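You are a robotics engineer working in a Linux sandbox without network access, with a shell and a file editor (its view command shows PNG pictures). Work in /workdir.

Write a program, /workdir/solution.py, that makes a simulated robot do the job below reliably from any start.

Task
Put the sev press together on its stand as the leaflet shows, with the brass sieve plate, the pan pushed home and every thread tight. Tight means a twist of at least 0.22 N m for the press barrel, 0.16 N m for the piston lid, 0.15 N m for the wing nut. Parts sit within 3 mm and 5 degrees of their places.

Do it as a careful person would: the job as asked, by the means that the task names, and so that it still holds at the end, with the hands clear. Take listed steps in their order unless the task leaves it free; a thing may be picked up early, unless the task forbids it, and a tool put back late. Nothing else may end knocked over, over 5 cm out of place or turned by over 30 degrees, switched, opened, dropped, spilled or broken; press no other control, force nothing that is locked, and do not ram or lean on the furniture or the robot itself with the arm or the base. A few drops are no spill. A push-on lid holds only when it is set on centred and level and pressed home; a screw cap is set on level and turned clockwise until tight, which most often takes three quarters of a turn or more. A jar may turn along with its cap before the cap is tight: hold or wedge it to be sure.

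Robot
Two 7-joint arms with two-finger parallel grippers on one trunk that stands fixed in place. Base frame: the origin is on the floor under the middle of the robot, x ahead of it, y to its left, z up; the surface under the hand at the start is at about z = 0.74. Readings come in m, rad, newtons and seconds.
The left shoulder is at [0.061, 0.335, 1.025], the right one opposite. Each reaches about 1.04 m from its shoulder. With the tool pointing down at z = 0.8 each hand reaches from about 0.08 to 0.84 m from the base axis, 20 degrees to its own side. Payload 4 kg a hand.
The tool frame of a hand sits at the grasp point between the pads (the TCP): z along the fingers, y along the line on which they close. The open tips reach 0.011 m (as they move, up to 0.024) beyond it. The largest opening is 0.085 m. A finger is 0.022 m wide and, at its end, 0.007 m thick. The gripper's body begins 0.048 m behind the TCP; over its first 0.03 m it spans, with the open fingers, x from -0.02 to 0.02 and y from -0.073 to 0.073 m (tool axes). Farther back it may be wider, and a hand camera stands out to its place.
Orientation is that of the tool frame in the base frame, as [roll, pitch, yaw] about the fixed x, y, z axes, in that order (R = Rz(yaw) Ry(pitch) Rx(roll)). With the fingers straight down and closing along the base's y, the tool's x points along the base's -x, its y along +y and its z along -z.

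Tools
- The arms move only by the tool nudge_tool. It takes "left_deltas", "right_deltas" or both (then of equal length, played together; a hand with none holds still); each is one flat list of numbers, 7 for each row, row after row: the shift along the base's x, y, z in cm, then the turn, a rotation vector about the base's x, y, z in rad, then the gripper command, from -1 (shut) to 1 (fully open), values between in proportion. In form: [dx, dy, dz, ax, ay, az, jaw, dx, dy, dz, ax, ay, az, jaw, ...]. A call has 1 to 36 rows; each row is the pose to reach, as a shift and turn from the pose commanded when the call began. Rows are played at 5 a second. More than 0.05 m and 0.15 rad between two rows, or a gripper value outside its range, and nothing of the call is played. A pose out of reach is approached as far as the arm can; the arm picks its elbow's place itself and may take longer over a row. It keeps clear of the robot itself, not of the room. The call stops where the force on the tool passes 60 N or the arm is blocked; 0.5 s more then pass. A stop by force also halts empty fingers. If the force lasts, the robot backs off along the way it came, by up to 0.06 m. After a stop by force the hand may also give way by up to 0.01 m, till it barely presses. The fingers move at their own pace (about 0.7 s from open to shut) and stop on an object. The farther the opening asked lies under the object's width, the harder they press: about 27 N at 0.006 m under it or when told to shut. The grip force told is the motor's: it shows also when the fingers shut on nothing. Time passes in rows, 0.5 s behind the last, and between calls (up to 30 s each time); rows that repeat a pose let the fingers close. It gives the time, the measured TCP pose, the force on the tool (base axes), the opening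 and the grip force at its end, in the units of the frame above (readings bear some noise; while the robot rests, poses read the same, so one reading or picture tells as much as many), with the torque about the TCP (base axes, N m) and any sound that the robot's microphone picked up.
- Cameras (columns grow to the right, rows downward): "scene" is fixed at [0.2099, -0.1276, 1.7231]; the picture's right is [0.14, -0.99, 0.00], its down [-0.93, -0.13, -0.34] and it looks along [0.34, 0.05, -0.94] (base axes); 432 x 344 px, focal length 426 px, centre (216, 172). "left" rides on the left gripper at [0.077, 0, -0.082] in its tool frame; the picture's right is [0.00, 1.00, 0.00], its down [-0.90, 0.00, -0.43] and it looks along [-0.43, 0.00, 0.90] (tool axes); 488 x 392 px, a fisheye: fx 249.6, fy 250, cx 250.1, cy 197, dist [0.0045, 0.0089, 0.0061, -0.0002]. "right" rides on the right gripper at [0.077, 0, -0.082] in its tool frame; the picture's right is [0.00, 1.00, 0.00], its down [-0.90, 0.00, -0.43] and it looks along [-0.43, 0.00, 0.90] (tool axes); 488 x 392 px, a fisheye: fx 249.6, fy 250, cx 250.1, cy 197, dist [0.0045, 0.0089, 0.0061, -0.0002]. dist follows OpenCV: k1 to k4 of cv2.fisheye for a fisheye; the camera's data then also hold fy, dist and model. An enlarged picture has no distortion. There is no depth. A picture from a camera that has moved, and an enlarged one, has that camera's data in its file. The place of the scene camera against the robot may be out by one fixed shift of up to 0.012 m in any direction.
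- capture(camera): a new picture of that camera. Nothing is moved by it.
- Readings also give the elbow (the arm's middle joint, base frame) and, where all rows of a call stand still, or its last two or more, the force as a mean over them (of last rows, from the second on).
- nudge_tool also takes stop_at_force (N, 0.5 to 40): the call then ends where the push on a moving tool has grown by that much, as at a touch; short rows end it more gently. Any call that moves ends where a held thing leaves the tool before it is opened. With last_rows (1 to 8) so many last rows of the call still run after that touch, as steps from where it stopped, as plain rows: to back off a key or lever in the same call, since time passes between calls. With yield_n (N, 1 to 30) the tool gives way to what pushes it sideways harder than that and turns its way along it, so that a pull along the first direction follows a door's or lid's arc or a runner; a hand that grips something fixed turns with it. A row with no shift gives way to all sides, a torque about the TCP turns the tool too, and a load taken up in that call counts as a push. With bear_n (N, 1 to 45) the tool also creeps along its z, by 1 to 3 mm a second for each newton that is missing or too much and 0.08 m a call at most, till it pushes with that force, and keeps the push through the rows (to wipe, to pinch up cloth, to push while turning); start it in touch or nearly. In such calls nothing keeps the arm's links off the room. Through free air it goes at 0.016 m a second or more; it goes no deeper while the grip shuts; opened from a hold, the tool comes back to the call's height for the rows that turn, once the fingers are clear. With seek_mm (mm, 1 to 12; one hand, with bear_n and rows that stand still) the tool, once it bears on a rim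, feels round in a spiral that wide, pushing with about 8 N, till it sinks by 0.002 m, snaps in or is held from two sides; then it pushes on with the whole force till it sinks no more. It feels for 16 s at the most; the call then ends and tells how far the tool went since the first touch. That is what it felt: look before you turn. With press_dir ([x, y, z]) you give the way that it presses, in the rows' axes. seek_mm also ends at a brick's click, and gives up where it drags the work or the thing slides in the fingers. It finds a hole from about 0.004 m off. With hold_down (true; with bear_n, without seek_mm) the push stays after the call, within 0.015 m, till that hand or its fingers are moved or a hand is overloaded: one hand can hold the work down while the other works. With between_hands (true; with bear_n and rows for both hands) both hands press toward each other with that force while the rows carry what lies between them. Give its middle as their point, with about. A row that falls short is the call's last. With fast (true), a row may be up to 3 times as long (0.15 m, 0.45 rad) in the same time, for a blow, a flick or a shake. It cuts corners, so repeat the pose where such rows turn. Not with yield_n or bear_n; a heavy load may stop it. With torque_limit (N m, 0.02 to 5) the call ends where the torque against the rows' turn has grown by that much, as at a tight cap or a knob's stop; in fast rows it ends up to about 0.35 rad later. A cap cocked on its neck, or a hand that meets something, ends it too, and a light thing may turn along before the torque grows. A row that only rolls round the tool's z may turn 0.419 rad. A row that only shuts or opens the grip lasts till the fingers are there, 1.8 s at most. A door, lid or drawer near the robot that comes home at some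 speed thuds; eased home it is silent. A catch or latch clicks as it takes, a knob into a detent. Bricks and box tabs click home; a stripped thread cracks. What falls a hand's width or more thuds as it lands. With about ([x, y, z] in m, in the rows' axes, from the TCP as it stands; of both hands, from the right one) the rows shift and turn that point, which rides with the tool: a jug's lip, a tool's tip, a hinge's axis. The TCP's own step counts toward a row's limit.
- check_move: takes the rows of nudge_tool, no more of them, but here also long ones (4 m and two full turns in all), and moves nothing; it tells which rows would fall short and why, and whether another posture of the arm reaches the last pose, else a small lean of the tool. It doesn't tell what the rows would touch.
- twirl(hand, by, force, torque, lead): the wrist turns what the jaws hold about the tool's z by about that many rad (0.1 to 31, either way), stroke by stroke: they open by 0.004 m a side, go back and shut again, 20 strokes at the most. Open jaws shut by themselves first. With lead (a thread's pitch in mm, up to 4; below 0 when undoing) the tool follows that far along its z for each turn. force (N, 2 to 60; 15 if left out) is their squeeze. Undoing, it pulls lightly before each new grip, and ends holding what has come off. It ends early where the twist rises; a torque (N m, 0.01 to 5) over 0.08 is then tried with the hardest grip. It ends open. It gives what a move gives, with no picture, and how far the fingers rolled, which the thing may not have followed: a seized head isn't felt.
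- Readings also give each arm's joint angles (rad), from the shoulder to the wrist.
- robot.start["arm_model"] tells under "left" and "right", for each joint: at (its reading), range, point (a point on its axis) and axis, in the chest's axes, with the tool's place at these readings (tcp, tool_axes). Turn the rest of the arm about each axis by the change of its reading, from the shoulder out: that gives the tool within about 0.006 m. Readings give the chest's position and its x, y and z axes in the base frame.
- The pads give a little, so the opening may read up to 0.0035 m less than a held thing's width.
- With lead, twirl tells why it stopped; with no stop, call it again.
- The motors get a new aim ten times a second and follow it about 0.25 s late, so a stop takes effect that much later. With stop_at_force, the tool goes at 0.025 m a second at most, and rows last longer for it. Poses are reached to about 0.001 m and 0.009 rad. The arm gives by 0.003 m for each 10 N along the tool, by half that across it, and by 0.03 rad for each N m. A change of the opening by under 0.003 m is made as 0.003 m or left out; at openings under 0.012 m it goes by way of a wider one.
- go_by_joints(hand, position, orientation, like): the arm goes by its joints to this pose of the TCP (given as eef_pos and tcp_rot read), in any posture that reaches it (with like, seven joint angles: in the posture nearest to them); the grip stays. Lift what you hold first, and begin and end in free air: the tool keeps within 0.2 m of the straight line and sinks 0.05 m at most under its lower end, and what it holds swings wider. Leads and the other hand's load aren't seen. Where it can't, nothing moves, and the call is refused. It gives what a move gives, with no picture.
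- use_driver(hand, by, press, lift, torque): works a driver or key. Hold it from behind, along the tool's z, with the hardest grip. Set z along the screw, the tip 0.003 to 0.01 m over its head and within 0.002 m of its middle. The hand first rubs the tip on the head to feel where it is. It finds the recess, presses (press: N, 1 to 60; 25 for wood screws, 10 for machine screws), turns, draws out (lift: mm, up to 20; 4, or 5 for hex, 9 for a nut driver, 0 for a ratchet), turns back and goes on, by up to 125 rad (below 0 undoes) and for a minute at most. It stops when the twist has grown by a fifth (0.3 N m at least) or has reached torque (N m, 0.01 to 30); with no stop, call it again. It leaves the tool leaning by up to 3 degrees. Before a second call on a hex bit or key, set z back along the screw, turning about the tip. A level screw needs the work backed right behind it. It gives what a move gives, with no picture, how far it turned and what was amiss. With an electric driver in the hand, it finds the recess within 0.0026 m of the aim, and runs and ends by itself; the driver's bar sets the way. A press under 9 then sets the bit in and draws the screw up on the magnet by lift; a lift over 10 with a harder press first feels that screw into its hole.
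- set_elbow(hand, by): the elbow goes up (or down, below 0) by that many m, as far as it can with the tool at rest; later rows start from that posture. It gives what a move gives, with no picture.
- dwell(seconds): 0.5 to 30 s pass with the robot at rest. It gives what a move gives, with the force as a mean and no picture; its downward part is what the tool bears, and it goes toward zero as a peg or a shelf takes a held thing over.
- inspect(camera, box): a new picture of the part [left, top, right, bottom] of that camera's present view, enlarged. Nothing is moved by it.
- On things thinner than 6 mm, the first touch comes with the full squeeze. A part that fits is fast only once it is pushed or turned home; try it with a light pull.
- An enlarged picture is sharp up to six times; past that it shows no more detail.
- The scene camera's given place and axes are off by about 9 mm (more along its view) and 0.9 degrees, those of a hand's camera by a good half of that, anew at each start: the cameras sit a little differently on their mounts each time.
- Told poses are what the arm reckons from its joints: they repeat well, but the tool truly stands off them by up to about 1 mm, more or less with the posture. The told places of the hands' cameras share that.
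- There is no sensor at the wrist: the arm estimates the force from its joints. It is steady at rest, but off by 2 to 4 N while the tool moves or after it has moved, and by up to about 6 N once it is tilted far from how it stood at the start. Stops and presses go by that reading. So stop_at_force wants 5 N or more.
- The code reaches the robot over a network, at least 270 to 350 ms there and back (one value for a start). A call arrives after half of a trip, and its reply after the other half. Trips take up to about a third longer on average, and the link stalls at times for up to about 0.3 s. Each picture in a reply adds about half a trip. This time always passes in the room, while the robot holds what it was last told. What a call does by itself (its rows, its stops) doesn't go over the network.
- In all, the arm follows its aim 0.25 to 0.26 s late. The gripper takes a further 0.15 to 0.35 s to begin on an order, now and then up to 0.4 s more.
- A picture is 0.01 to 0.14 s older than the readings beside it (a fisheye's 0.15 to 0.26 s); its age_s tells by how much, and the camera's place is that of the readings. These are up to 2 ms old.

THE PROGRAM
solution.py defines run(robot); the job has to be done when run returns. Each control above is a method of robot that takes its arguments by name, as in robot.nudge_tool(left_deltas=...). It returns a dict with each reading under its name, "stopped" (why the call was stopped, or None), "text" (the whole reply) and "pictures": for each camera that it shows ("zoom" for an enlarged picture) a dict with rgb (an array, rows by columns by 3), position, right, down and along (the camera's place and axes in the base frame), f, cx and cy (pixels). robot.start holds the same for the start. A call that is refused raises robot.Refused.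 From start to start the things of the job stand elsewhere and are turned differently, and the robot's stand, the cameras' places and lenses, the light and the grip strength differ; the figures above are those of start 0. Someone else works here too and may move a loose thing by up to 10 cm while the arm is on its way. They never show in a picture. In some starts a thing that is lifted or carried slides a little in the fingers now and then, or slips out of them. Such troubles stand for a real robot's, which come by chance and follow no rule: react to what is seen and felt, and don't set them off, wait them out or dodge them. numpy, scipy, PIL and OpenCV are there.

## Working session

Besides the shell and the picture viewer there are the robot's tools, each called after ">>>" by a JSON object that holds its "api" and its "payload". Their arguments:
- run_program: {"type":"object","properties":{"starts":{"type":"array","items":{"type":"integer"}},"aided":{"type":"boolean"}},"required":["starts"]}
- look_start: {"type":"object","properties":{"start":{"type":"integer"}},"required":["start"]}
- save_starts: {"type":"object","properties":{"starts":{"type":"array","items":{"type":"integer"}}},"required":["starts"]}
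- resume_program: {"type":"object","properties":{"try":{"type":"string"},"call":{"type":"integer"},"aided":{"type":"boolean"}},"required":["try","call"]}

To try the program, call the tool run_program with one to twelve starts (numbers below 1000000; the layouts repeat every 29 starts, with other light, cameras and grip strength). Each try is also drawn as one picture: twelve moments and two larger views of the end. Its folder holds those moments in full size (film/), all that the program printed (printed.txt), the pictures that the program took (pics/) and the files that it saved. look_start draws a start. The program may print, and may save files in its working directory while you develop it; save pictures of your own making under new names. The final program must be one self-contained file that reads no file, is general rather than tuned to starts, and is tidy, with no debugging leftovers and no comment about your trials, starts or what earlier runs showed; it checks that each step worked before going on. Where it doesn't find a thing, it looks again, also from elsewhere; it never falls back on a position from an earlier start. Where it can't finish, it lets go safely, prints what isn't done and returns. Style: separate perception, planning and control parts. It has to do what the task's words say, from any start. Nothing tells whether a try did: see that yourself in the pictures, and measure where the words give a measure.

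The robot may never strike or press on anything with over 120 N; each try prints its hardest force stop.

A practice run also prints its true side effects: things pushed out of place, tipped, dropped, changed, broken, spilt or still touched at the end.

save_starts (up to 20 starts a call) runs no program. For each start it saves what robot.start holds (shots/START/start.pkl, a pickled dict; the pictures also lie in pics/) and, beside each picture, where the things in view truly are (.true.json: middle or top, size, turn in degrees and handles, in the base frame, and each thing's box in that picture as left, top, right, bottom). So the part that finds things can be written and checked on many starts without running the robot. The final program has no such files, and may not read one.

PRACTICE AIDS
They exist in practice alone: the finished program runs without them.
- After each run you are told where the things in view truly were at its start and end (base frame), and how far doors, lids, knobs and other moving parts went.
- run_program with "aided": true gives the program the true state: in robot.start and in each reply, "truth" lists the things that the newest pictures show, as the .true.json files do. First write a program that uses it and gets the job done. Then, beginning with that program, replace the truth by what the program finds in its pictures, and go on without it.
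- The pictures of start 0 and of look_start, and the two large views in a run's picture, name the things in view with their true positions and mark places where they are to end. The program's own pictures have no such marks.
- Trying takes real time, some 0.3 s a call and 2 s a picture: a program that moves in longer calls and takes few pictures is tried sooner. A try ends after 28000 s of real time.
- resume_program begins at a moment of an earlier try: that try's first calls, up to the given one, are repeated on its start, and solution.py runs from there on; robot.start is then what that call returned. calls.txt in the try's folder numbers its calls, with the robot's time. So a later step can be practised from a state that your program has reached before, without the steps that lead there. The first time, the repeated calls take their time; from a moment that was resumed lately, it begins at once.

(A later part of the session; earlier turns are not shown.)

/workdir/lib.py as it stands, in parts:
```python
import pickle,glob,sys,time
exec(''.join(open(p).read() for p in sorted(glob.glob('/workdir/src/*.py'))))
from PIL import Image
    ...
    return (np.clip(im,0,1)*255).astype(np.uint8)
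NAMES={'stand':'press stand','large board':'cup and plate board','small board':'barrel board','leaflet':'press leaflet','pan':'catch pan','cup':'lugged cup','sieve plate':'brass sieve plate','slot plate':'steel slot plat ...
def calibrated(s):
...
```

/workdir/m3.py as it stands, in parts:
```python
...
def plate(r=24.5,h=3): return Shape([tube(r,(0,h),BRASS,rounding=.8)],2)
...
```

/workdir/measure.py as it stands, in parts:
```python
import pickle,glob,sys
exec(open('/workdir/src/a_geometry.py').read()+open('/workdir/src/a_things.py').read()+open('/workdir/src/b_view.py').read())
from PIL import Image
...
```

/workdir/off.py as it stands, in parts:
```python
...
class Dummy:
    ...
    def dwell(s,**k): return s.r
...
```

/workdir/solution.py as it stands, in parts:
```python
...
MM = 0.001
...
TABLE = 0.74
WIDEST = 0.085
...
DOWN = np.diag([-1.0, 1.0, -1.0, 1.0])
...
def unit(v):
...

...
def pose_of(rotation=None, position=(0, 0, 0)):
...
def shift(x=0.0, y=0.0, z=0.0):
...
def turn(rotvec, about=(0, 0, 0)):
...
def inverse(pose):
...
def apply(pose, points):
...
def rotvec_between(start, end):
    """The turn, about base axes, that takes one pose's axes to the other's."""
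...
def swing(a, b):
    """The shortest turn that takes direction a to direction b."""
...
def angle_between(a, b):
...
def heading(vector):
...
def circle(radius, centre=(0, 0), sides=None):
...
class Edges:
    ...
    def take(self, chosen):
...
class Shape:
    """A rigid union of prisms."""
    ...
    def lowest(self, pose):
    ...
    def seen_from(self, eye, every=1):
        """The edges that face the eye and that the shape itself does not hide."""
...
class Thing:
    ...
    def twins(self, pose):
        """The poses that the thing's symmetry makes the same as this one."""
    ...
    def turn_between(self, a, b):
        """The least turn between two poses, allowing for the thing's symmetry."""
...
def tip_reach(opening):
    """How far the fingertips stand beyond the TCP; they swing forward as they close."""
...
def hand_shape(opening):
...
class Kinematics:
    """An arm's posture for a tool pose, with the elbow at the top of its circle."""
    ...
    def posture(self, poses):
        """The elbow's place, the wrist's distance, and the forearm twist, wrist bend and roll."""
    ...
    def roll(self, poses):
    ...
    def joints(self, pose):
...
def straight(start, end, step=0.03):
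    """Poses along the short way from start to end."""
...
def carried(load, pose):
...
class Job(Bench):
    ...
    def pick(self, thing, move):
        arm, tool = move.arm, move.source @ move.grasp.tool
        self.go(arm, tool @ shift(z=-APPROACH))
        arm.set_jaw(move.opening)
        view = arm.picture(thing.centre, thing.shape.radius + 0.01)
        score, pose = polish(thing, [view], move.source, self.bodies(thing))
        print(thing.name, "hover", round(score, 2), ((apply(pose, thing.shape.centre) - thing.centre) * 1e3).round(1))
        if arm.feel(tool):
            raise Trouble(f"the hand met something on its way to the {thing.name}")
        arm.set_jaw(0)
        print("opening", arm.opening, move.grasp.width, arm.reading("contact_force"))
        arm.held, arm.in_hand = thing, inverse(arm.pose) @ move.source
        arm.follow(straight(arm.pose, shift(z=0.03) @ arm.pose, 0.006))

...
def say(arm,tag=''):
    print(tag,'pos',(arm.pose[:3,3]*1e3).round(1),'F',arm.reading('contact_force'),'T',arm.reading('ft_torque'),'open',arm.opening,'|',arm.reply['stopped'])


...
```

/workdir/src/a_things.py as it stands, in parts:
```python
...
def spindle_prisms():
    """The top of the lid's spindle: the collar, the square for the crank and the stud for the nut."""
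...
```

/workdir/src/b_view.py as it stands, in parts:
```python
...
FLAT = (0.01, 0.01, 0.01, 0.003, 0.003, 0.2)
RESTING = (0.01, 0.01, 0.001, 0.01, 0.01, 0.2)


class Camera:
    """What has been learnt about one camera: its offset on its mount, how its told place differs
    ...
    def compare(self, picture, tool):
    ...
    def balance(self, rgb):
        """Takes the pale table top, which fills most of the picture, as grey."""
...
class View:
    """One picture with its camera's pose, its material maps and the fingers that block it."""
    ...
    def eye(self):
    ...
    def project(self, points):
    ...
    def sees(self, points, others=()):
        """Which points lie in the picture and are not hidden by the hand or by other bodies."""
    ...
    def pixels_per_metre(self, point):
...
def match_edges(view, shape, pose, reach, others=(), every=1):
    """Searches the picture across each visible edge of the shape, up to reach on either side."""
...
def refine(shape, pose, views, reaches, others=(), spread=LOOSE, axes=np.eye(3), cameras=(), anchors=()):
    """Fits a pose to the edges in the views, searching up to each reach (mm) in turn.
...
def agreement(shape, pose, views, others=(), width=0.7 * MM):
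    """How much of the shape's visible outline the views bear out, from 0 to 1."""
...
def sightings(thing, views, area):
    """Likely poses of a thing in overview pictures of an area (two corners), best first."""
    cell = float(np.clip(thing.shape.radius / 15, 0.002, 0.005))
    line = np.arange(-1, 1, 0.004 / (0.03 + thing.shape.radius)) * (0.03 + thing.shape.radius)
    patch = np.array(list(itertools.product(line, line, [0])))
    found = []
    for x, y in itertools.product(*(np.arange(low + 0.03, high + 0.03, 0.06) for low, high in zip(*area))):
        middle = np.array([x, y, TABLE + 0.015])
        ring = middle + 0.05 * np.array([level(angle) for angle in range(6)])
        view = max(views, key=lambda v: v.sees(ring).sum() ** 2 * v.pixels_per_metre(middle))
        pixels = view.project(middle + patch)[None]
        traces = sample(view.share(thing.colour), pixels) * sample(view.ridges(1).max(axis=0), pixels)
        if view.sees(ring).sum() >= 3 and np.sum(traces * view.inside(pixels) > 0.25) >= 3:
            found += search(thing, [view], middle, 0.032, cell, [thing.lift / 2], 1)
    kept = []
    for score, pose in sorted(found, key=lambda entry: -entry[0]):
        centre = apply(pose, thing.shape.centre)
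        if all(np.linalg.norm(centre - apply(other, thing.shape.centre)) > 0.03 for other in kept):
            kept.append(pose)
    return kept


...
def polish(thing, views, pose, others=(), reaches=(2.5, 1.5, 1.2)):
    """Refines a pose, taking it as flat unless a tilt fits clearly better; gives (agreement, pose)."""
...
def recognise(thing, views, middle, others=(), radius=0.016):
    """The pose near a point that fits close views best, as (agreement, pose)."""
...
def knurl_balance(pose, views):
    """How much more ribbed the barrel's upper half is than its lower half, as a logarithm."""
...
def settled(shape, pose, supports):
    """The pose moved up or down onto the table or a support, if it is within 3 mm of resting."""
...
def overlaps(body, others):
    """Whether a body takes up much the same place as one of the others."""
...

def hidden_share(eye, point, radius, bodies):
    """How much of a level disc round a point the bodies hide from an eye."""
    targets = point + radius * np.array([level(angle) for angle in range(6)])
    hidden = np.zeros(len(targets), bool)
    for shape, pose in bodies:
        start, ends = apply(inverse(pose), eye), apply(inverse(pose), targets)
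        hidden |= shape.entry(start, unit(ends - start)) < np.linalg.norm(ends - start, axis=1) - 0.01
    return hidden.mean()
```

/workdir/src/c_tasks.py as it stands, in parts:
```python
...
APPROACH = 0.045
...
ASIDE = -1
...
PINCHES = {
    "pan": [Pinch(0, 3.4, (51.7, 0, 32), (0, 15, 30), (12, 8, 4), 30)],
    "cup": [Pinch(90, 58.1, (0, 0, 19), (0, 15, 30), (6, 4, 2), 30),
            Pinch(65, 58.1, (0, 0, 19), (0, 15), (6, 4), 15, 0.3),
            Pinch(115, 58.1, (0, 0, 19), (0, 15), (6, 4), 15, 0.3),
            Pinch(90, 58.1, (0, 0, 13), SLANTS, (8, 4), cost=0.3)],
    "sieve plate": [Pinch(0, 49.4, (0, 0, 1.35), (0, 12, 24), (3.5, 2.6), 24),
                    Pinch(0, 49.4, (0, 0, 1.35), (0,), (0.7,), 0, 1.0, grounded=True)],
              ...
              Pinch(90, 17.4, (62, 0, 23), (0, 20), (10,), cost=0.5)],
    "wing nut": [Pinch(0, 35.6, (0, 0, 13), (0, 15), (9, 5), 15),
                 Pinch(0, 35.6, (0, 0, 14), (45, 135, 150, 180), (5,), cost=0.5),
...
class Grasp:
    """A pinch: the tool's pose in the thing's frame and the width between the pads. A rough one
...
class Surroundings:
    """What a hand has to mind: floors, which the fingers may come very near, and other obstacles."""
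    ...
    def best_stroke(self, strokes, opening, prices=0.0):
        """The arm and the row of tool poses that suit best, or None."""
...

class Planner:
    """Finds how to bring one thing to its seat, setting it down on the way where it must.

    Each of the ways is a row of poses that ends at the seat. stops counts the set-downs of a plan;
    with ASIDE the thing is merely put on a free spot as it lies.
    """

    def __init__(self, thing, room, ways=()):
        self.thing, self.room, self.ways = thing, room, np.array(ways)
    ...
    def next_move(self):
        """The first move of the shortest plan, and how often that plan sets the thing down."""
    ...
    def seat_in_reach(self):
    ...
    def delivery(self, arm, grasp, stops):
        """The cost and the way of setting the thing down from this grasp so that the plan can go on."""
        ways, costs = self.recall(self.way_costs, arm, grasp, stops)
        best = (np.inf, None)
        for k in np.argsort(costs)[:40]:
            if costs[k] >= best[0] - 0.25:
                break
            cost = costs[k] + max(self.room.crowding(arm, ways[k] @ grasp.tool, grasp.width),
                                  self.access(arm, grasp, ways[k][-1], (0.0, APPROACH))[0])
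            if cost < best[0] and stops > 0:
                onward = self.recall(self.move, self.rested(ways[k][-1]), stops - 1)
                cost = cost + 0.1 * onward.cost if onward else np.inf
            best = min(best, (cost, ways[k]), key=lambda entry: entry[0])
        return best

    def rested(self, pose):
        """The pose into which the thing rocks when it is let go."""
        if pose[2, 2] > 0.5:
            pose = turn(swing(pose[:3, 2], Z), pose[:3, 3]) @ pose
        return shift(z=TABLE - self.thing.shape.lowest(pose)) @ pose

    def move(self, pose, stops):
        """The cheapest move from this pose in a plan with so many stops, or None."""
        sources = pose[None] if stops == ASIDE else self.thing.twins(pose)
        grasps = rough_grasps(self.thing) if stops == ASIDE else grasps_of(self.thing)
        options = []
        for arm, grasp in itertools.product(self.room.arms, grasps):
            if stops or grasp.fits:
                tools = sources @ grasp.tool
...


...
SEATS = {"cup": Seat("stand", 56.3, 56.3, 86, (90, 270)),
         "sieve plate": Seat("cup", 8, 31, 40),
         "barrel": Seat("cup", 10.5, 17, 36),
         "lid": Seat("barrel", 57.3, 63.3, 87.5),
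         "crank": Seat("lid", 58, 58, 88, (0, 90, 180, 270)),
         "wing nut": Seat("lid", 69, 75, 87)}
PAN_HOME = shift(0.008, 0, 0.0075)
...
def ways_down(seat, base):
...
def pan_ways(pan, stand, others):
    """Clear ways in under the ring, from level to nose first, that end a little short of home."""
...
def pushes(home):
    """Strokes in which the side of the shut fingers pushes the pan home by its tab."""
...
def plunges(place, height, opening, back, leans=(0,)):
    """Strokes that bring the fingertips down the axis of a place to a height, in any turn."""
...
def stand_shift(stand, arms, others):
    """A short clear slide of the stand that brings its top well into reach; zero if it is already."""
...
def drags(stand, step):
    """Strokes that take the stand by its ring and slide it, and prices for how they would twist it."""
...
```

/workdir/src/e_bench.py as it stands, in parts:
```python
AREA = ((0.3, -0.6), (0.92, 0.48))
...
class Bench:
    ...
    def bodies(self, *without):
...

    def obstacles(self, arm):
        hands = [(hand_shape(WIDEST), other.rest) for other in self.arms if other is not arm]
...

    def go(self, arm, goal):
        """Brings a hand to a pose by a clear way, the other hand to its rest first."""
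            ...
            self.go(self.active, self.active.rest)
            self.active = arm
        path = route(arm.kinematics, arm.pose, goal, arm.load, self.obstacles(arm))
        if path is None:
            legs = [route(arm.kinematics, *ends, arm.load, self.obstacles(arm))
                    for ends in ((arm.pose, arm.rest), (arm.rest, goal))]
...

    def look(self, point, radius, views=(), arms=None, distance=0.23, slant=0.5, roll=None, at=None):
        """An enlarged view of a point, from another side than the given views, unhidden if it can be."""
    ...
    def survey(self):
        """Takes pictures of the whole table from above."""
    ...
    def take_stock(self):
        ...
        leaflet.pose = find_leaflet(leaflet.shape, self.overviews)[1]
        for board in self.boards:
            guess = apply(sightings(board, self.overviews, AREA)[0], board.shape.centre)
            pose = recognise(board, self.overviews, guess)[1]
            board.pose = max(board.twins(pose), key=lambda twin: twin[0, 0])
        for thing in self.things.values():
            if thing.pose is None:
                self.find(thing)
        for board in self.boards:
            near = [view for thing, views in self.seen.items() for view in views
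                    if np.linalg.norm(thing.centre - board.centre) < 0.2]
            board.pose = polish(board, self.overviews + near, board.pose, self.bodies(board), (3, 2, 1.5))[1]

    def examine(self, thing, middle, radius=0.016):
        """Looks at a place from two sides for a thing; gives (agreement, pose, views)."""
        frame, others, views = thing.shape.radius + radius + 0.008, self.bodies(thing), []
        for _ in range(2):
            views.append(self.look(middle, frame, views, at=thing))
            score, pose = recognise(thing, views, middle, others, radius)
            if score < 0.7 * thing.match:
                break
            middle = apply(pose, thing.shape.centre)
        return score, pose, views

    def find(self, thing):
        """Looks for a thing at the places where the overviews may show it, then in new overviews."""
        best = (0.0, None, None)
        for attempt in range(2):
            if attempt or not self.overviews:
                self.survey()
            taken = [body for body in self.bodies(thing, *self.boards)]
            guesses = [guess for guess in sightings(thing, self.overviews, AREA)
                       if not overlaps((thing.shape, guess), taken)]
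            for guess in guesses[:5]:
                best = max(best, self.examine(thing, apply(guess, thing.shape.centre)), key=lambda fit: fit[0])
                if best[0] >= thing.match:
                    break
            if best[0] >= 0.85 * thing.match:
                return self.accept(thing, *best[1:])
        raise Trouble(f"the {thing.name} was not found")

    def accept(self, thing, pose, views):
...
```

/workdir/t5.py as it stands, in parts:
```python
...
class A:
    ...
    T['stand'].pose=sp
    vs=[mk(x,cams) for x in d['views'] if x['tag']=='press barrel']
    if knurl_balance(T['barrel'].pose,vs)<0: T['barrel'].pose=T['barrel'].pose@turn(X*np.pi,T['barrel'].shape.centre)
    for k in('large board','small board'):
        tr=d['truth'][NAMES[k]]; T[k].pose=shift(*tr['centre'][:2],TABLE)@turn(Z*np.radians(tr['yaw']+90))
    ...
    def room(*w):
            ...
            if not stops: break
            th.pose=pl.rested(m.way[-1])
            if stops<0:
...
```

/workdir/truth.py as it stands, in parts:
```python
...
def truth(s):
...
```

```bash
cd /workdir && cat > src/d_arm.py <<'E'
# ======================================================================================
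# Control
# ======================================================================================

class Trouble(Exception):
    """A step did not work out."""


class Arm:
    """One arm with its gripper and its camera."""

    def __init__(self, robot, side):
        self.robot, self.side = robot, side
        self.reply = robot.start
        self.kinematics = Kinematics(robot.start["arm_model"][side], robot.start["chest position"])
        self.camera = Camera()
        self.overview = View(robot.start["pictures"][side], self.camera)
        self.jaw = WIDEST
        self.held = None
        self.in_hand = None
        self.grasp = None
        place = np.array([0.42, 0.38 * self.kinematics.outward, 1.06])
        self.rest = shift(*place) @ turn(Z * np.pi) @ DOWN

    def call(self, control, **arguments):
        try:
            return getattr(self.robot, control)(**arguments)
        except self.robot.Refused as refusal:
            raise Trouble(f"{control} was refused: {refusal}") from None

    def reading(self, name):
        return np.array(self.reply[f"{self.side}_{name}"])

    @property
    def pose(self):
        return pose_of(Rotation.from_euler("xyz", self.reading("tcp_rot")).as_matrix(), self.reading("eef_pos"))

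    @property
    def opening(self):
        return float(self.reading("opening"))

    @property
    def twist(self):
        """The torque against a clockwise turn of the tool."""
        return float(-self.reading("ft_torque") @ self.pose[:3, 2])

    @property
    def load(self):
        """The hand and what it holds, as bodies in the tool frame."""
        hand = [(hand_shape(self.opening), np.eye(4))]
        return hand + [(self.held.shape, self.in_hand)] if self.held else hand

    @property
    def gripping(self):
        """Whether something keeps the fingers from closing as far as they were told to."""
        return self.opening > self.jaw + 0.0015

    def send(self, path, **options):
        """Plays up to 36 poses as one call and returns why it stopped early, if it did."""
        start = self.pose
        jaw = float(np.clip(2 * self.jaw / WIDEST - 1, -1, 1))
        rows = [[*(100 * (pose[:3, 3] - start[:3, 3])), *rotvec_between(start, pose), jaw] for pose in path]
        self.reply = self.call("nudge_tool", **{f"{self.side}_deltas": np.ravel(rows).tolist()}, **options)
        return self.reply["stopped"]

    def follow(self, path):
        """Moves along a path through free air."""
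        while len(path):
            turns = [np.linalg.norm(rotvec_between(self.pose, pose)) for pose in path[:36]]
            count = max(1, int(np.argmax(np.append(turns, np.pi) > 1.9)))
            stopped = self.send(path[:count])
            if stopped:
                raise Trouble(f"the {self.side} arm was stopped: {stopped}")
            goal, path = path[count - 1], path[count:]
            if np.linalg.norm(goal[:3, 3] - self.pose[:3, 3]) > 0.008 or np.linalg.norm(rotvec_between(goal, self.pose)) > 0.04:
                raise Trouble(f"the {self.side} arm fell short")
            self.raise_elbow()

    def slide(self, goal, step=0.01):
        self.follow(straight(self.pose, goal, step))

    def feel(self, goal, force=8.0, step=0.002):
        """Moves straight to a pose, slowly; tells whether a touch ended the move."""
        path = straight(self.pose, goal, step)
        return any(self.send(path[k:k + 36], stop_at_force=force) for k in range(0, len(path), 36))

    def seek(self):
        """Feels round in a spiral until what the hand holds sinks into its seat."""
        self.send([self.pose] * 2, bear_n=9, seek_mm=4, press_dir=[0, 0, -1])

    def spin(self, angle, step=0.14, **options):
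        """Turns the tool about its own axis; tells whether the turn was stopped."""
        start, count = self.pose, int(abs(angle) / step) + 1
        path = [start @ turn(Z * angle * (k + 1) / count) for k in range(count)]
        return any(self.send(path[k:k + 12], **options) for k in range(0, count, 12))

    def twirl(self, angle, torque, pitch):
        """Screws what lies between the fingers; gives the angle turned and whether the torque was reached."""
        self.reply = self.call("twirl", hand=self.side, by=angle, force=20, torque=torque, lead=np.sign(angle) * pitch)
        self.jaw = self.opening
        return abs(self.reply["fingers rolled"]), "torque asked for" in (self.reply["stopped"] or "")

    def raise_elbow(self):
        top = self.kinematics.posture(self.pose)[0]
        if np.linalg.norm(top - self.reading("elbow")) > 0.05:
            self.reply = self.call("set_elbow", hand=self.side, by=0.3)

    def unwind(self, pose):
        """Goes to a pose in free air by the joints, into the posture that the plans count on."""
        angles = Rotation.from_matrix(pose[:3, :3]).as_euler("xyz")
        self.reply = self.call("go_by_joints", hand=self.side, position=pose[:3, 3].tolist(),
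                               orientation=angles.tolist(), like=self.kinematics.joints(pose))

    def set_jaw(self, opening):
        self.jaw = float(np.clip(opening, 0, WIDEST))
        self.send([self.pose])

    def grip(self, width):
        """Shuts on a thing; tells whether it has the width that it should."""
        self.set_jaw(width - 0.0065)
        return self.gripping and abs(self.opening - width) < 0.003

    def picture(self, point=None, radius=0.0):
        """A view from the hand's camera: all of it, or enlarged on a ball round a point."""
        if point is None:
            picture = self.call("capture", camera=self.side)["pictures"][self.side]
        else:
            point = apply(self.overview.tool @ inverse(self.pose), point)
            size = self.overview.size
            half = np.clip(radius * self.overview.pixels_per_metre(point), size[0] / 12, size[1] / 2 - 1)
            middle = np.clip(self.overview.project(point), half, size - half)
            window = np.round(np.concatenate([middle - half, middle + half])).astype(int).tolist()
            picture = self.call("inspect", camera=self.side, box=window)["pictures"]["zoom"]
        if not self.camera.count:
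            self.camera.balance(picture["rgb"])
        self.camera.compare(picture, self.pose)
        return View(picture, self.camera, self.opening)


E
python - <<'E'
p='/workdir/src/e_bench.py'; s=open(p).read()
a=s.index("        for board in self.boards:\n            guess = apply(sightings")
s=s[:a]+'''        for board in self.boards:
            taken = [other.centre for other in self.boards if other.pose is not None]
            guesses = [apply(guess, board.shape.centre) for guess in sightings(board, self.overviews, AREA)]
            guesses = [guess for guess in guesses if all(np.linalg.norm(guess - centre) > 0.18 for centre in taken)]
            if not guesses:
                raise Trouble(f"the {board.name} was not found")
            pose = max((recognise(board, self.overviews, guess) for guess in guesses[:2]), key=lambda fit: fit[0])[1]
            board.pose = max(board.twins(pose), key=lambda twin: twin[0, 0])
        for thing in self.things.values():
            if thing.pose is None:
                self.find(thing)
        for board in self.boards:
            near = [view for thing, views in self.seen.items() for view in views
                    if np.linalg.norm(thing.centre - board.centre) < 0.2]
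            board.pose = polish(board, self.overviews + near, board.pose, self.bodies(board), (3, 2, 1.5))[1]
            board.pose[2, 3] = TABLE

    def examine(self, thing, middle, expected=None):
        """Looks at a place from two sides for a thing; gives (agreement, pose, views)."""
        others, views = self.bodies(thing), []
        for _ in range(2):
            views.append(self.look(middle, thing.shape.radius + 0.024, views, at=thing))
            fits = [] if expected is None else [polish(thing, views, expected, others, (5, 3.5, 2.5, 1.5, 1.2))]
            if middle[2] < TABLE + 0.06:
                fits.append(recognise(thing, views, middle, others))
            score, pose = max(fits, key=lambda fit: fit[0])
            if score < 0.6 * thing.match:
                break
            middle = apply(pose, thing.shape.centre)
        dbg('examine', thing.name, score, pose, expected, views=views, items=[(thing.shape, pose)] + others)
        return score, pose, views

    def confirm(self, thing):
        """Looks at a thing where it should be and notes its pose; tells whether it is there."""
        if thing.pose is None:
            return False
        score, pose, views = self.examine(thing, thing.centre, thing.pose)
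        if score >= 0.8 * thing.match:
            self.accept(thing, pose, views)
        return score >= 0.8 * thing.match

    def locate(self, thing):
        """Makes sure of a thing's pose, searching the table if it is not where it was."""
        if not self.confirm(thing):
            print(f"Looking for the {thing.name}.")
            thing.pose, self.overviews = None, []
            self.find(thing)

    def find(self, thing):
        """Looks for a thing at the places where the overviews may show it, then in new overviews."""
        best = (0.0, None, None)
        for attempt in range(2):
            if attempt or not self.overviews:
                self.survey()
            taken = self.bodies(thing, self.stand, *self.boards)
            guesses = [guess for guess in sightings(thing, self.overviews, AREA)
                       if not overlaps((thing.shape, guess), taken)]
            for guess in guesses[:5]:
                best = max(best, self.examine(thing, apply(guess, thing.shape.centre)), key=lambda fit: fit[0])
                if best[0] >= thing.match:
                    break
            if best[0] >= 0.85 * thing.match:
                return self.accept(thing, *best[1:])
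        raise Trouble(f"the {thing.name} was not found")

    def accept(self, thing, pose, views):
        if thing.name == "barrel":
            if abs(knurl_balance(pose, views)) < 0.7:
                views = views + [self.look(apply(pose, thing.shape.centre), 0.05, views, slant=0.9, at=thing)]
            if knurl_balance(pose, views) < 0:
                pose = pose @ turn(X * np.pi, thing.shape.centre)
        thing.pose = settled(thing.shape, pose, [board.body for board in self.boards])
        self.seen[thing] = views

    def strays(self, view, near):
        """The loose things round one thing that a view does not show where they should be."""
        strays = []
        for thing in self.things.values():
            if thing.lift and not thing.fitted and thing is not near and thing.pose is not None:
                others = self.bodies(thing)
                if np.linalg.norm(thing.centre - near.centre) < 0.2 and share_in_sight(thing.body, view, others) > 0.5:
                    score = agreement(*thing.body, [view], others, 1.5 * MM)
                    dbg('neighbour', thing.name, score / thing.match)
                    if score < 0.5 * thing.match:
                        strays.append(thing)
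        return strays


'''
s=s.replace('''            self.active = arm
''','''            self.active = arm
        if np.allclose(goal, arm.pose, atol=0.001):
            return
''')
s=s.replace('''    def obstacles(self, arm):''','''    def room(self, *without):
        floors = [thing for thing in self.things.values() if thing.fitted or thing in (self.stand, *self.boards)]
        return Surroundings(self.arms, [thing.body for thing in floors if thing not in without],
                            self.bodies(*without, *floors))

    def obstacles(self, arm):''')
open(p,'w').write(s)

p='/workdir/src/b_view.py'; s=open(p).read()
s=s.replace('''def hidden_share(''','''def share_in_sight(body, view, others):
    shape, pose = body
    edges = shape.seen_from(apply(inverse(pose), view.eye), 3)
    return view.sees(apply(pose, edges.points), others).mean()


def held_pose(shape, expected, view, others):
    """The pose of a thing between the fingers, as (agreement, pose); unless the view shows
    clearly otherwise, it is taken to lie near the expected one."""
    axes = view.tool[:3, :3]
    near = refine(shape, expected, [view], (3, 2, 1.5, 1, 1), others, (0.001, 0.0005, 0.001, 0.01, 0.03, 0.02), axes)
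    far = refine(shape, expected, [view], (8, 5, 3, 2, 1.5, 1), others, (0.005, 0.001, 0.005, 0.02, 0.2, 0.05), axes)
    near, far = ((agreement(shape, pose, [view], others), pose) for pose in (near, far))
    return far if far[0] > 1.2 * near[0] else near


def square_turn(lid, views):
    """The turn about the lid's axis that brings its model's square onto the real one."""
    _, square, stud = (Shape([prism], 1.0) for prism in spindle_prisms())

    def fit(angle):
        found = [match_edges(view, square, lid @ turn(Z * angle), 0.8 * MM, [(stud, lid)]) for view in views]
        return sum((matches.strength * np.exp(-0.5 * (matches.offsets / (0.4 * MM)) ** 2)).max(axis=1).mean()
                   for matches in found if matches is not None)

    angles = np.radians(np.arange(0, 90, 3))
    scores = np.array([fit(angle) for angle in angles])
    return angles[np.argmax(2 * scores + np.roll(scores, 1) + np.roll(scores, -1))]


def hidden_share(''')
open(p,'w').write(s)
E
cat > src/f_job.py <<'E'
# ======================================================================================
# The job
# ======================================================================================

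class Handling(Bench):
    """Taking things, carrying them and setting them down."""

    def pick(self, thing, move):
        """Takes a thing; gives False, with the hand still empty, if things round it have moved."""
        arm, grasp = move.arm, move.grasp
        self.go(arm, move.source @ grasp.tool @ shift(z=-APPROACH))
        arm.set_jaw(move.opening)
        for stray in self.strays(arm.picture(), thing):
            before = stray.centre
            self.locate(stray)
            if np.linalg.norm(stray.centre - before) > 0.004:
                return False
        self.go(arm, move.source @ grasp.tool @ shift(z=-APPROACH))
        view, others = arm.picture(thing.centre, thing.shape.radius + 0.01), self.bodies(thing)
        source = refine(thing.shape, move.source, [view], (2.5, 1.5, 1.2), others, STILL)
        dbg('hover', thing.name, agreement(thing.shape, source, [view], others) / thing.match, source, move.source, views=[view], items=[(thing.shape, source)] + others)
        if agreement(thing.shape, source, [view], others) < 0.6 * thing.match:
            return False
        tool = source @ grasp.tool
        if grasp.grounded:
            tool = self.touch_floor(arm, tool, grasp.width)
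        elif arm.feel(tool):
            raise Trouble(f"the hand met something on its way to the {thing.name}")
        if grasp.rough:
            arm.set_jaw(0)
        if not (arm.gripping if grasp.rough else arm.grip(grasp.width)):
            raise Trouble(f"the fingers did not get hold of the {thing.name}")
        dbg('grip', arm.opening, grasp.width, arm.reading('contact_force'))
        off = apply(inverse(tool), arm.pose[:3, 3])
        arm.held, arm.grasp, arm.in_hand = thing, grasp, shift(-off[0], 0, -off[2]) @ inverse(tool) @ source
        self.overviews = []
        arm.slide(shift(z=0.03) @ arm.pose, 0.006)
        return True

    @staticmethod
    def touch_floor(arm, tool, width):
        """Levels the fingers and lowers them so that their tips will brush the floor as they shut."""
        tool = turn(swing(tool[:3, 1], tool[:3, 1] * [1, 1, 0]), apply(tool, tip_reach(width) * Z)) @ tool
        swing_out = tip_reach(width) - tip_reach(arm.opening)
        arm.slide(tool @ shift(z=-0.03))
        if arm.feel(tool @ shift(z=-0.001)) or arm.feel(tool @ shift(z=swing_out + 0.0035), 5.0, 0.0007):
            arm.send([arm.pose @ shift(z=0.0006 - swing_out)])
        dbg('floor', apply(inverse(tool), arm.pose[:3, 3]))
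        if apply(inverse(tool), arm.pose[:3, 3])[2] < -0.002:
            raise Trouble("the fingertips landed on something")
        return tool

    def check_hold(self, arm, point, radius):
        """Looks how the thing sits in the fingers; gives the view."""
        thing = arm.held
        if not arm.gripping:
            raise Trouble(f"the {thing.name} has slipped out")
        view = arm.picture(point, radius)
        score, pose = held_pose(thing.shape, view.tool @ arm.in_hand, view, self.bodies())
        dbg('in hand', thing.name, score / thing.match, pose, view.tool @ arm.in_hand, views=[view], items=[(thing.shape, pose)] + self.bodies())
        arm.in_hand = inverse(view.tool) @ pose
        return view

    def release(self, arm):
        thing, arm.held = arm.held, None
        thing.pose = arm.pose @ arm.in_hand
        arm.set_jaw(arm.opening + (0.008 if thing.name == "pan" else 0.016))
        self.back_off(arm, min(APPROACH, thing.shape.radius))

    @staticmethod
    def back_off(arm, distance=APPROACH):
        arm.send(straight(arm.pose, arm.pose @ shift(z=-distance), 0.008))

    def set_down(self, arm, way):
        thing = arm.held
        self.go(arm, way[0] @ inverse(arm.in_hand))
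        if not arm.grasp.rough:
            self.check_hold(arm, apply(arm.pose @ arm.in_hand, thing.shape.centre), thing.shape.radius + 0.01)
        arm.feel(shift(z=-0.0005) @ way[-1] @ inverse(arm.in_hand), 5.0, 0.001)
        dbg('set down', (arm.pose @ arm.in_hand)[:3, 3] - way[-1][:3, 3], arm.reply['stopped'])
        self.release(arm)
        if thing.pose[2, 2] > 0.5:
            thing.pose = rested(thing.shape, thing.pose)

    def make_room(self, thing, seat_blocked):
        """Puts aside the thing that cannot be taken, or else a loose part that is in the way."""
        focus = apply(self.stand.pose, 0.12 * X * (thing.name == "pan")) if seat_blocked else thing.centre
        loose = [part for part in self.things.values() if part.name in PINCHES and not part.fitted
                 and np.linalg.norm((part.centre - focus)[:2]) < 0.15 and not (seat_blocked and part is thing)]
        for part in sorted(loose, key=lambda part: np.linalg.norm(part.centre - focus)):
            self.locate(part)
            move = Planner(part, self.room(part)).move(part.pose, ASIDE)
            if move:
                print(f"Putting the {part.name} aside.")
                if self.pick(part, move):
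                    self.set_down(move.arm, move.way)
                    self.locate(part)
                return
        raise Trouble(f"the {thing.name} cannot be taken to its place")

    def fetch(self, thing, ways):
        """Ends with the located thing in a hand, held so that it can go along one of its ways."""
        for _ in range(7):
            planner = Planner(thing, self.room(thing), ways())
            move, stops = planner.next_move()
            dbg('plan', thing.name, stops, move)
            if move is None:
                self.make_room(thing, not planner.seat_in_reach())
            elif self.pick(thing, move):
                if not stops:
                    return move
                self.set_down(move.arm, move.way)
            self.locate(thing)
        raise Trouble(f"the {thing.name} could not be taken")

    def let_go(self):
        """After trouble: sets down what the hand still holds and takes the hand away."""
        arm = self.active
        if arm.held and arm.gripping:
            arm.send(straight(arm.pose, shift(z=0.03) @ arm.pose, 0.005), stop_at_force=15)
        if arm.held and arm.gripping:
            arm.held.pose = arm.pose @ arm.in_hand
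            way = Planner(arm.held, self.room(arm.held)).delivery(arm, arm.grasp, ASIDE)[1]
            if way is not None:
                return self.set_down(arm, way)
        if arm.held:
            arm.held.pose, arm.held = arm.pose @ arm.in_hand, None
        if arm.gripping:
            arm.set_jaw(arm.opening + 0.012)
        self.back_off(arm)

    def stroke(self, strokes, opening, without=(), prices=0.0):
        """Brings the hand that suits best to the start of one of the strokes; gives both."""
        best = self.room(*without).best_stroke(strokes, opening, prices)
        if best is None:
            raise Trouble("no hand can get there")
        arm, stroke = best
        self.go(arm, stroke[0])
        arm.set_jaw(opening)
        return arm, stroke


TIGHTENING = 0.45
ORDER = ("pan", "cup", "sieve plate", "barrel", "lid", "crank", "wing nut")


class Job(Handling):
    """The leaflet's steps. Each part is brought to its seat, made fast there and checked."""

    def draw_stand_near(self):
        """Slides the stand a little toward the robot if its top is at the edge of the arms' reach."""
        stand = self.stand
        step = stand_shift(stand, self.arms, self.bodies(stand))
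        if step.any():
            strokes, prices = drags(stand.pose, step)
            arm, (_, start, end) = self.stroke(strokes, 0.036, [stand], prices)
            if arm.feel(start) or not arm.grip(0.0177):
                raise Trouble("the fingers did not get hold of the stand")
            arm.feel(shift(z=0.002) @ end, 35.0, 0.002)
            stand.pose = shift(*(arm.pose[:3, 3] - start[:3, 3]) * [1, 1, 0]) @ stand.pose
            dbg('drag', step, arm.pose[:3, 3] - start[:3, 3], arm.reading('contact_force'), arm.reply['stopped'])
            arm.set_jaw(0.036)
            self.back_off(arm)
            self.locate(stand)

    def seat_of(self, part, fast):
        """The pose of a part that is set on its seat, or made fast there."""
        if part.name == "pan":
            return self.stand.pose @ PAN_HOME @ shift(0 if fast else 0.01)
        seat = SEATS[part.name]
        return self.things[seat.base].pose @ shift(z=MM * (seat.final if fast else seat.stop))

    def misfit(self, part):
        """How the part lies to its final place: the offset, in that place's axes, and the tilt."""
        pose = inverse(self.seat_of(part, True)) @ part.pose
        return pose[:3, 3], angle_between(pose[:3, 2], Z)

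    def is_set_on(self, part):
        (x, y, z), tilt = self.misfit(part)
        if part.name == "pan":
            return -0.004 < x < 0.03 and np.hypot(y, z) < 0.004 and tilt < 0.08
        seat = SEATS[part.name]
        return np.hypot(x, y) < 0.004 and -0.004 < z < MM * (seat.stop - seat.final + 3) and tilt < 0.09

    def is_home(self, part):
        offset, tilt = self.misfit(part)
        dbg('misfit', part.name, offset, np.degrees(tilt))
        return np.hypot(*offset[:2]) < 0.0028 and abs(offset[2]) < 0.0025 and tilt < 0.07

    def slide_pan_in(self, pan):
        move = self.fetch(pan, lambda: pan_ways(pan.shape, self.stand.pose, self.bodies(pan, self.stand)))
        arm = move.arm
        self.go(arm, move.way[0] @ inverse(arm.in_hand))
        view = self.check_hold(arm, apply(move.way[0], -0.03 * X), 0.1)
        self.base_shift(self.stand, view, arm)
        for pose in move.way[1:]:
            if arm.feel(pose @ inverse(arm.in_hand)):
                arm.send(straight(arm.pose, move.way[1] @ inverse(arm.in_hand), 0.005), stop_at_force=15)
                raise Trouble("the pan caught on the stand")
        arm.feel(shift(z=-0.003) @ arm.pose, 5.0, 0.0007)
        self.release(arm)

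    def push_pan_home(self, pan):
        arm, (above, start, home) = self.stroke(pushes(self.seat_of(pan, True)), 0.0, [pan])
        inward = unit(home[:3, 3] - start[:3, 3])
        if arm.feel(start):
            raise Trouble("the fingers met something in front of the pan")
        touched = arm.feel(shift(*0.006 * inward) @ home, 8.0, 0.001)
        short = (home[:3, 3] - arm.pose[:3, 3]) @ inward
        dbg('push', touched, short)
        arm.slide(shift(*-0.008 * inward) @ arm.pose)
        arm.slide(above)
        pan.pose = self.seat_of(pan, True)
        if not touched or short > 0.003:
            raise Trouble("the pan did not come to its stop")

    def base_shift(self, base, view, arm):
        """How far a view from the hand shows the part below it off from where it was last seen."""
        others = self.bodies(base) + carried(arm.load[1:], view.tool)
        shape = Shape(spindle_prisms(), 1.0) if base.name == "lid" else base.shape
        pose = refine(shape, base.pose, [view], (2.5, 1.5, 1, 1), others, STILL)
        dbg('base', base.name, agreement(shape, pose, [view], others) / base.match, pose, base.pose, views=[view], items=[(shape, pose)] + others)
        return pose[:3, 3] - base.pose[:3, 3]

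    def lower_onto_seat(self, part):
        seat = SEATS[part.name]
        base = self.things[seat.base]
        move = self.fetch(part, lambda: ways_down(seat, base.pose))
        arm, (above, seated) = move.arm, move.way
        self.go(arm, above @ inverse(arm.in_hand))
        for spin in (0, 0, 0.04, -0.04):
            view = self.check_hold(arm, above[:3, 3], min(0.065, 2 * part.shape.radius))
            held = view.tool @ arm.in_hand
            goal = shift(*self.base_shift(base, view, arm)) @ above @ turn(Z * spin)
            if not part.folds:
                goal[:3, :3] = (turn(swing(held[:3, 2], goal[:3, 2])) @ held)[:3, :3]
            arm.slide(goal @ inverse(arm.in_hand))
            if self.descend(arm, seated, part):
                return self.release(arm)
            arm.slide(goal @ inverse(arm.in_hand), 0.005)
        raise Trouble(f"the {part.name} does not go onto its seat")

    @staticmethod
    def descend(arm, seated, part):
        """Lowers the held part until it touches; tells whether it has come down to its seat."""
        def height():
            return (arm.pose @ arm.in_hand)[2, 3] - seated[2, 3]

        slack = 0.008 if part.name == "sieve plate" else 0.003
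        arm.feel(shift(z=-height() - slack) @ arm.pose, 6.0, 0.001)
        dbg('descend', height(), arm.reading('contact_force'), arm.reply['stopped'])
        if height() > 0.0022 and arm.gripping:
            arm.seek()
            dbg('seek', height(), arm.reply['text'][-300:])
        return height() <= 0.0022

    def press_plate(self, plate):
        """Presses the plate down with the fingertips, which also tells whether it lies flat."""
        plate.pose = self.seat_of(plate, True)
        top = plate.shape.high[2]
        arm, (_, down) = self.stroke(plunges(plate.pose, top, 0.0, 0.035, (0, 0.15, -0.15)), 0.0, [plate])
        arm.feel(down @ shift(z=0.006), 7.0, 0.001)
        depth = apply(inverse(down), arm.pose[:3, 3])[2]
        dbg('plate depth', depth)
        self.back_off(arm, 0.035)
        if depth > 0.004:
            plate.pose = None
        if not -0.0025 < depth < 0.004:
            raise Trouble("the sieve plate does not lie flat in the cup")

    def screw(self, part, height, width):
        """Screws the barrel or the lid down, gripping it at a height."""
        arm, (_, down) = self.stroke(plunges(part.pose, height, width, 0.03), width + 0.018)
        if arm.feel(down):
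            raise Trouble(f"the hand met something on its way to the {part.name}")
        total, tight = 0.0, False
        while not tight and total < 10 * np.pi:
            turned, tight = arm.twirl(2 * np.pi, TIGHTENING, 2.0)
            dbg('twirl', turned, tight, arm.reply['stopped'], arm.reply.get('strokes'))
            total += max(turned, 1.0)
        self.back_off(arm)
        part.pose = self.seat_of(part, True)
        if not tight:
            raise Trouble(f"the {part.name} does not get tight")

    def find_square(self, lid):
        top, views = apply(lid.pose, 0.063 * Z), []
        for _ in range(2):
            views.append(self.look(top, 0.02, views, distance=0.16, at=lid))
        lid.pose = lid.pose @ turn(Z * square_turn(lid.pose, views))
        dbg('square', lid.pose, views=views, items=[lid.body])

    def wind_nut(self, nut):
        """Screws the nut down by half turns, gripping it across its wings each time."""
        width, wide = 0.0356, 0.052
        arm, (_, down) = self.stroke([plunges(nut.pose, 0.0065, width, 0.02)[k] for k in (3, 9)], wide)
        if arm.feel(down):
            raise Trouble("the hand met something on its way to the wing nut")
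        for _ in range(14):
            if arm.kinematics.roll(arm.pose) > 1.5:
                arm.spin(-np.pi)
            if not arm.grip(width):
                raise Trouble("the fingers did not get hold of the wing nut")
            stopped = arm.spin(1.72 - arm.kinematics.roll(arm.pose), torque_limit=0.2)
            dbg('wind', stopped, arm.twist, arm.kinematics.roll(arm.pose), arm.opening, arm.reply['stopped'])
            arm.set_jaw(wide)
            if stopped:
                break
        self.back_off(arm, 0.02)
        nut.pose = self.seat_of(nut, True)

    def make_fast(self, part):
        if part.name == "pan":
            self.push_pan_home(part)
        elif part.name == "sieve plate":
            return self.press_plate(part)
        elif part.name == "barrel":
            self.screw(part, 0.04, 0.05)
        elif part.name == "lid":
            self.screw(part, 0.0145, 0.0594)
        elif part.name == "wing nut":
            self.wind_nut(part)
        if part.name not in ("cup", "crank") and not self.confirm(part) or not self.is_home(part):
            raise Trouble(f"the {part.name} is not home")

    def install(self, part):
        if part.name == "crank":
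            self.find_square(self.things["lid"])
        self.locate(part)
        if not self.is_set_on(part):
            if part.name == "pan":
                self.slide_pan_in(part)
            else:
                self.lower_onto_seat(part)
            dbg.save(self, part.name + ' on')
            if part.name != "sieve plate" and not (self.confirm(part) and self.is_set_on(part)):
                raise Trouble(f"the {part.name} does not sit on its seat")
        self.make_fast(part)
        part.fitted = True

    def attempt(self, step, *arguments, tries=6):
        """Does a step, letting go and starting it again after trouble; tells whether it got done."""
        for _ in range(tries):
            try:
                step(*arguments)
                return True
            except Trouble as trouble:
                print(f"Trouble: {trouble}.")
                dbg.save(self, 'trouble')
            try:
                self.let_go()
            except Trouble as trouble:
                print(f"Trouble while letting go: {trouble}.")
        return False

    def work(self):
        """Does the whole job; gives the names of the parts that are not fitted."""
        if self.stand.pose is not None or self.attempt(self.take_stock, tries=2):
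            dbg.save(self, 'stock')
            if not self.things["pan"].fitted:
                self.attempt(self.draw_stand_near, tries=2)
            for name in ORDER:
                if not self.things[name].fitted and not self.attempt(self.install, self.things[name]):
                    break
                dbg.save(self, name)
        self.attempt(lambda: self.go(self.active, self.active.rest), tries=2)
        return [name for name in ORDER if not self.things[name].fitted]


def run(robot):
    missing = Job(robot).work()
    print(f"Not done: {', '.join(missing)}." if missing else "The press is assembled.")
E
python - <<'E'
p='/workdir/src/c_tasks.py'; s=open(p).read()
a=s.index("    def rested(self, pose):"); b=s.index("    def move(self, pose, stops):")
s=s[:a]+s[b:]
s=s.replace("self.rested(ways[k][-1])","rested(self.thing.shape, ways[k][-1])")
s=s.replace('''class Planner:''','''def rested(shape, pose):
    """The pose into which a thing rocks when it is let go on the table."""
    if pose[2, 2] > 0.5:
        pose = turn(swing(pose[:3, 2], Z), pose[:3, 3]) @ pose
    return shift(z=TABLE - shape.lowest(pose)) @ pose


class Planner:''')
open(p,'w').write(s)
p='/workdir/src/b_view.py'; s=open(p).read()
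s=s.replace("RESTING = (0.01, 0.01, 0.001, 0.01, 0.01, 0.2)\n","RESTING = (0.01, 0.01, 0.001, 0.01, 0.01, 0.2)\nSTILL = (0.001, 0.001, 0.0003, 0.003, 0.003, 0.01)\n")
open(p,'w').write(s)
p='/workdir/t5.py'; s=open(p).read().replace("pl.rested(m.way[-1])","rested(th.shape,m.way[-1])"); open(p,'w').write(s)
E
cat > build.py <<'E'
import sys,glob,re
src=''.join(open(p).read() for p in sorted(glob.glob('/workdir/src/*.py')))
if len(sys.argv)==1: src=''.join(l for l in src.splitlines(True) if not re.match(r'\s*dbg[.(]',l))
for tail in sys.argv[1:]: src+='\n\n'+open(tail).read()
open('/workdir/solution.py','w').write(src)
print(len(src.splitlines()),'lines')
E
cat > x/dev.py <<'E'
import pickle,sys,time,os,traceback,builtins
np.set_printoptions(suppress=True,precision=4,linewidth=200)
LOG=open('log.txt','a',buffering=1)
def print(*a,**k):
    builtins.print(*a,**k); builtins.print('>>',*a,file=LOG)
NAMES={'stand':'press stand','large board':'cup and plate board','small board':'barrel board','leaflet':'press leaflet','pan':'catch pan','cup':'lugged cup','sieve plate':'brass sieve plate','slot plate':'steel slot plate','barrel':'press barrel','lid':'piston lid','crank':'crank','wing nut':'wing nut'}
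class Spy:
    job=None
    def __init__(s,robot): s.robot=robot; s.start=robot.start; s.n=0; s.Refused=robot.Refused; s.truth={t['name']:t for t in robot.start.get('truth') or []}; dbg.spy=s; s.busy=set()
    def __getattr__(s,n):
        f=getattr(s.robot,n)
        if not callable(f): return f
        def g(**k):
            try: r=f(**k)
            finally: s.n+=1
            s.last=r
            if s.job:
                for a in s.job.arms:
                    if a.held: s.busy.add(NAMES[a.held.name])
            for t in r.get('truth') or []:
                o=s.truth.get(t['name']); s.truth[t['name']]=t
                if o and t['name'] not in s.busy and np.linalg.norm(np.subtract(o['centre'],t['centre']))>.006: dbg('MOVED',t['name'],np.subtract(t['centre'],o['centre']),'yaw',o['yaw'],t['yaw'],'tilt',o['tilt'],t['tilt'])
                s.busy.discard(t['name'])
            return r
        return g
def save(job,name,**extra):
    spy=job.arms[0].robot
    st=dict(n=spy.n,active=job.arms.index(job.active),things={k:(t.pose,t.fitted) for k,t in job.things.items()},extra=extra,
        arms=[dict(cam=vars(a.camera),jaw=a.jaw,held=a.held and a.held.name,in_hand=a.in_hand,grasp=a.grasp and vars(a.grasp),reply={k:v for k,v in a.reply.items() if k not in('pictures','truth')}) for a in job.arms],
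        start={k:v for k,v in spy.first.items() if k!='truth'})
    pickle.dump(st,open(f'{spy.n}.pkl','wb')); dbg('==',name,f'cpu {time.process_time():.0f}',f"clock {job.active.reply.get('clock')}")
def load(robot,path):
    st=pickle.load(open(path,'rb')); spy=Spy(robot); spy.start=spy.first=st['start']; spy.n=st['n']; job=spy.job=Job(spy)
    for k,(p,f) in st['things'].items(): job.things[k].pose,job.things[k].fitted=p,f
    for a,d in zip(job.arms,st['arms']):
        vars(a.camera).update(d['cam']); a.jaw=d['jaw']; a.held=d['held'] and job.things[d['held']]; a.in_hand=d['in_hand']; a.reply=d['reply']; a.grasp=d.get('grasp') and Grasp(**d['grasp'])
    job.active=job.arms[st['active']]
    r=spy.dwell(seconds=.5)
    for a in job.arms: a.reply=r
    return job,st['extra']
def fresh(robot):
    spy=Spy(robot); spy.first=robot.start; spy.job=Job(spy); return spy.job
def draw(view,items,name,sc=1.5):
    im=cv2.resize(view.raw,None,fx=sc,fy=sc,interpolation=cv2.INTER_CUBIC)
    for k,(shape,pose) in enumerate(items[:1]):
        e=shape.seen_from(apply(inverse(pose),view.eye))
        e=e.take(view.sees(apply(pose,e.points),items[:k]+items[k+1:]))
        for u,o,c in zip((view.project(apply(pose,e.points))+0.5)*sc-0.5,e.outline,e.contour):
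            cv2.circle(im,(int(u[0]*16),int(u[1]*16)),12,(255,0,255) if o else (0,200,255) if c else (255,60,0),-1,cv2.LINE_AA,4)
    cv2.imwrite(name+'.jpg',im[...,::-1])
def dbg(*a,views=(),items=()):
    out=[]; first=None; spy=dbg.spy; th=spy.job and next((spy.job.things[x] for x in a if isinstance(x,str) and x in spy.job.things),None)
    c=th.shape.centre if th else np.zeros(3)
    for x in a:
        if isinstance(x,np.ndarray) and x.shape==(4,4):
            if first is None:
                first=x; out.append(f'at{(apply(x,c)*1e3).round().astype(int)} tilt{np.degrees(angle_between(x[:3,2],Z)):.0f} yaw{np.degrees(heading(x[:,0])):.0f}')
                t=th and spy.truth.get(NAMES[th.name])
                if t: out.append(f"err{((apply(x,c)-t['centre'])*1e3).round().astype(int)} T{t['tilt']},{t['yaw']:.0f}")
            else: out.append(f'd{((apply(first,c)-apply(x,c))*1e3).round(1)} {np.degrees(th.turn_between(first,x) if th else 0):.1f}deg')
        elif isinstance(x,np.ndarray): out.append(str((x*1e3).round(1) if np.abs(x).max()<.15 else x.round(2)))
        elif isinstance(x,Move):
            lean=lambda p:np.degrees(angle_between((p@x.grasp.tool)[:3,2],-Z)); out.append(f'{x.arm.side} c{x.cost:.1f} lean {lean(x.source):.0f}>{lean(x.way[0]):.0f} w{x.grasp.width*1e3:.0f} o{x.opening*1e3:.0f}')
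        elif isinstance(x,(float,np.floating)): out.append(f'{x*1e3:.1f}mm' if abs(x)<.09 else f'{x:.2f}')
        elif x is not None: out.append(str(x)[:300 if a[0]=='seek' else 90])
    builtins.print(spy.n,*out,file=LOG)
    for k,v in enumerate(views): draw(v,list(items),f'v{spy.n}_{a[0].replace(" ","")}{k}')
dbg.save=save
def say(arm,tag=''):
    print(tag,'pos',(arm.pose[:3,3]*1e3).round(1),'F',arm.reading('contact_force'),'T',arm.reading('ft_torque'),'open',arm.opening,'|',arm.reply['stopped'])
def run(robot):
    print('missing',fresh(robot).work())
E
sed -i "s/^exec(''.join(open(p).read() for p in sorted(glob.glob('\/workdir\/src\/\*.py'))))/&\ndef dbg(*a,**k): pass/" lib.py
python build.py x/dev.py; (OMP_NUM_THREADS=1 timeout 550 python t5.py 0 2 4 6 7 8 13 > o1.txt 2>&1 &) ; OMP_NUM_THREADS=1 timeout 550 python t5.py 17 18 19 20 21 23 25 > o2.txt 2>&1; sleep 10; cat o1.txt o2.txt | python -c "
import sys
for l in sys.stdin: p=l.split('|'); print(p[0][:3],*[x for x in p if 'lid' in x or 'plate' in x or 'nut' in x],end='')"
```

```text
2212 lines
0 s  plate: [0l c0.2 0>0 w49]   lid: [1r c0.5 45>45 w59] [0r c0.2 0>0 w59]   nut: [2r c1.6 0>0 w35 6s] [1r c1.4 0>64 w35] [0r c0.2 0>0 w36]
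2 s  plate: [0l c0.2 0>0 w49]   lid: [2r c0.6 29>25 w59] [1r c0.6 45>45 w59] [0l c0.5 0>0 w59]   nut: [1r c1.3 0>64 w35] [0l c0.5 15>15 w36]
4 s  plate: [0l c0.2 0>0 w49]   lid: [2r c0.5 29>0 w59] [1l c0.6 55>35 w59] [0l c0.2 0>0 w59]   nut: NONE seat1 [-1r c1.3 17>17 w12] [1l c1.4 0>64 w35] [0l c0.5 15>15 w36]
6 s  plate: [0l c0.2 0>0 w49]   lid: [0r c0.2 0>0 w59]   nut: NONE seat1 [-1r c1.4 17>17 w15] [1l c1.3 0>64 w35] [0l c0.2 0>0 w36]
7 s  plate: [0r c0.3 12>12 w49]   lid: [2r c0.3 0>0 w59] [1l c0.6 45>45 w59] [0r c0.6 0>0 w59]   nut: [2r c1.6 0>0 w35 6s] [1r c1.4 0>64 w35] [0r c0.5 15>15 w36]
8 s  plate: [0r c0.3 12>12 w49]   lid: [1r c0.5 45>45 w59] [0r c0.2 0>0 w59]   nut: [1r c1.3 0>64 w35] [0r c0.2 0>0 w36]
/wo /workdir/t5.py:35: RuntimeWarning: invalid value encountered in arccos
  l13   plate: [0l c0.2 0>0 w49]   lid: [1l c0.4 55>35 w59] [0l c0.4 0>0 w59]   nut: NONE seat1 [-1l c1.3 nan>nan w37 3s] [1l c1.2 0>64 w35] [0l c0.3 0>0 w36]
17   plate: [0l c0.3 12>12 w49]   lid: [1r c0.7 47>45 w59] [0l c0.3 0>0 w59]   nut: [1r c2.0 8>55 w35] [0l c0.5 15>15 w36]
18   plate: [0r c0.3 12>12 w49]   lid: [2r c0.3 0>0 w59] [1l c0.6 45>45 w59] [0r c0.5 0>0 w59]   nut: [1r c1.3 0>64 w35] [0r c0.3 0>0 w36]
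19   plate: [0r c0.3 12>12 w49]   lid: [1r c0.9 52>45 w59] [0r c0.3 0>0 w59]   nut: NONE seat1 [-1r c1.7 17>17 w15] [1l c1.4 0>64 w35] [0r c0.5 15>15 w36]
20   plate: [0l c0.2 0>0 w49]   lid: [1r c0.5 45>45 w59] [0l c0.2 0>0 w59]   nut: NONE seat1 [-1r c2.1 17>17 w20] NONE seat1 [-1r c0.9 17>17 w15 19s] NONE seat1 [-1r c0.9 17>17 w15 19s] NONE seat1 [-1r c0.9 17>17 w15 18s]
21   plate: [0l c0.3 12>12 w49]   lid: [1r c0.7 47>45 w59] [0r c0.4 0>0 w59]   nut: [2r c1.8 0>0 w35 5s] [1r c1.4 0>64 w35] [0r c0.5 15>15 w36]
23   plate: [0l c0.2 0>0 w49]   lid: NONE seat1 [-1r c2.0 17>17 w20 4s] [2r c0.3 0>25 w59] [1l c0.6 45>45 w59] [0l c0.2 0>0 w59]   nut: [0l c0.5 17>0 w36]
25   plate: [0l c0.3 12>12 w49]   lid: [1r c0.9 52>45 w59] [0r c0.3 0>0 w59]   nut: [1r c1.3 0>64 w35] [0r c0.5 15>15 w36]
```

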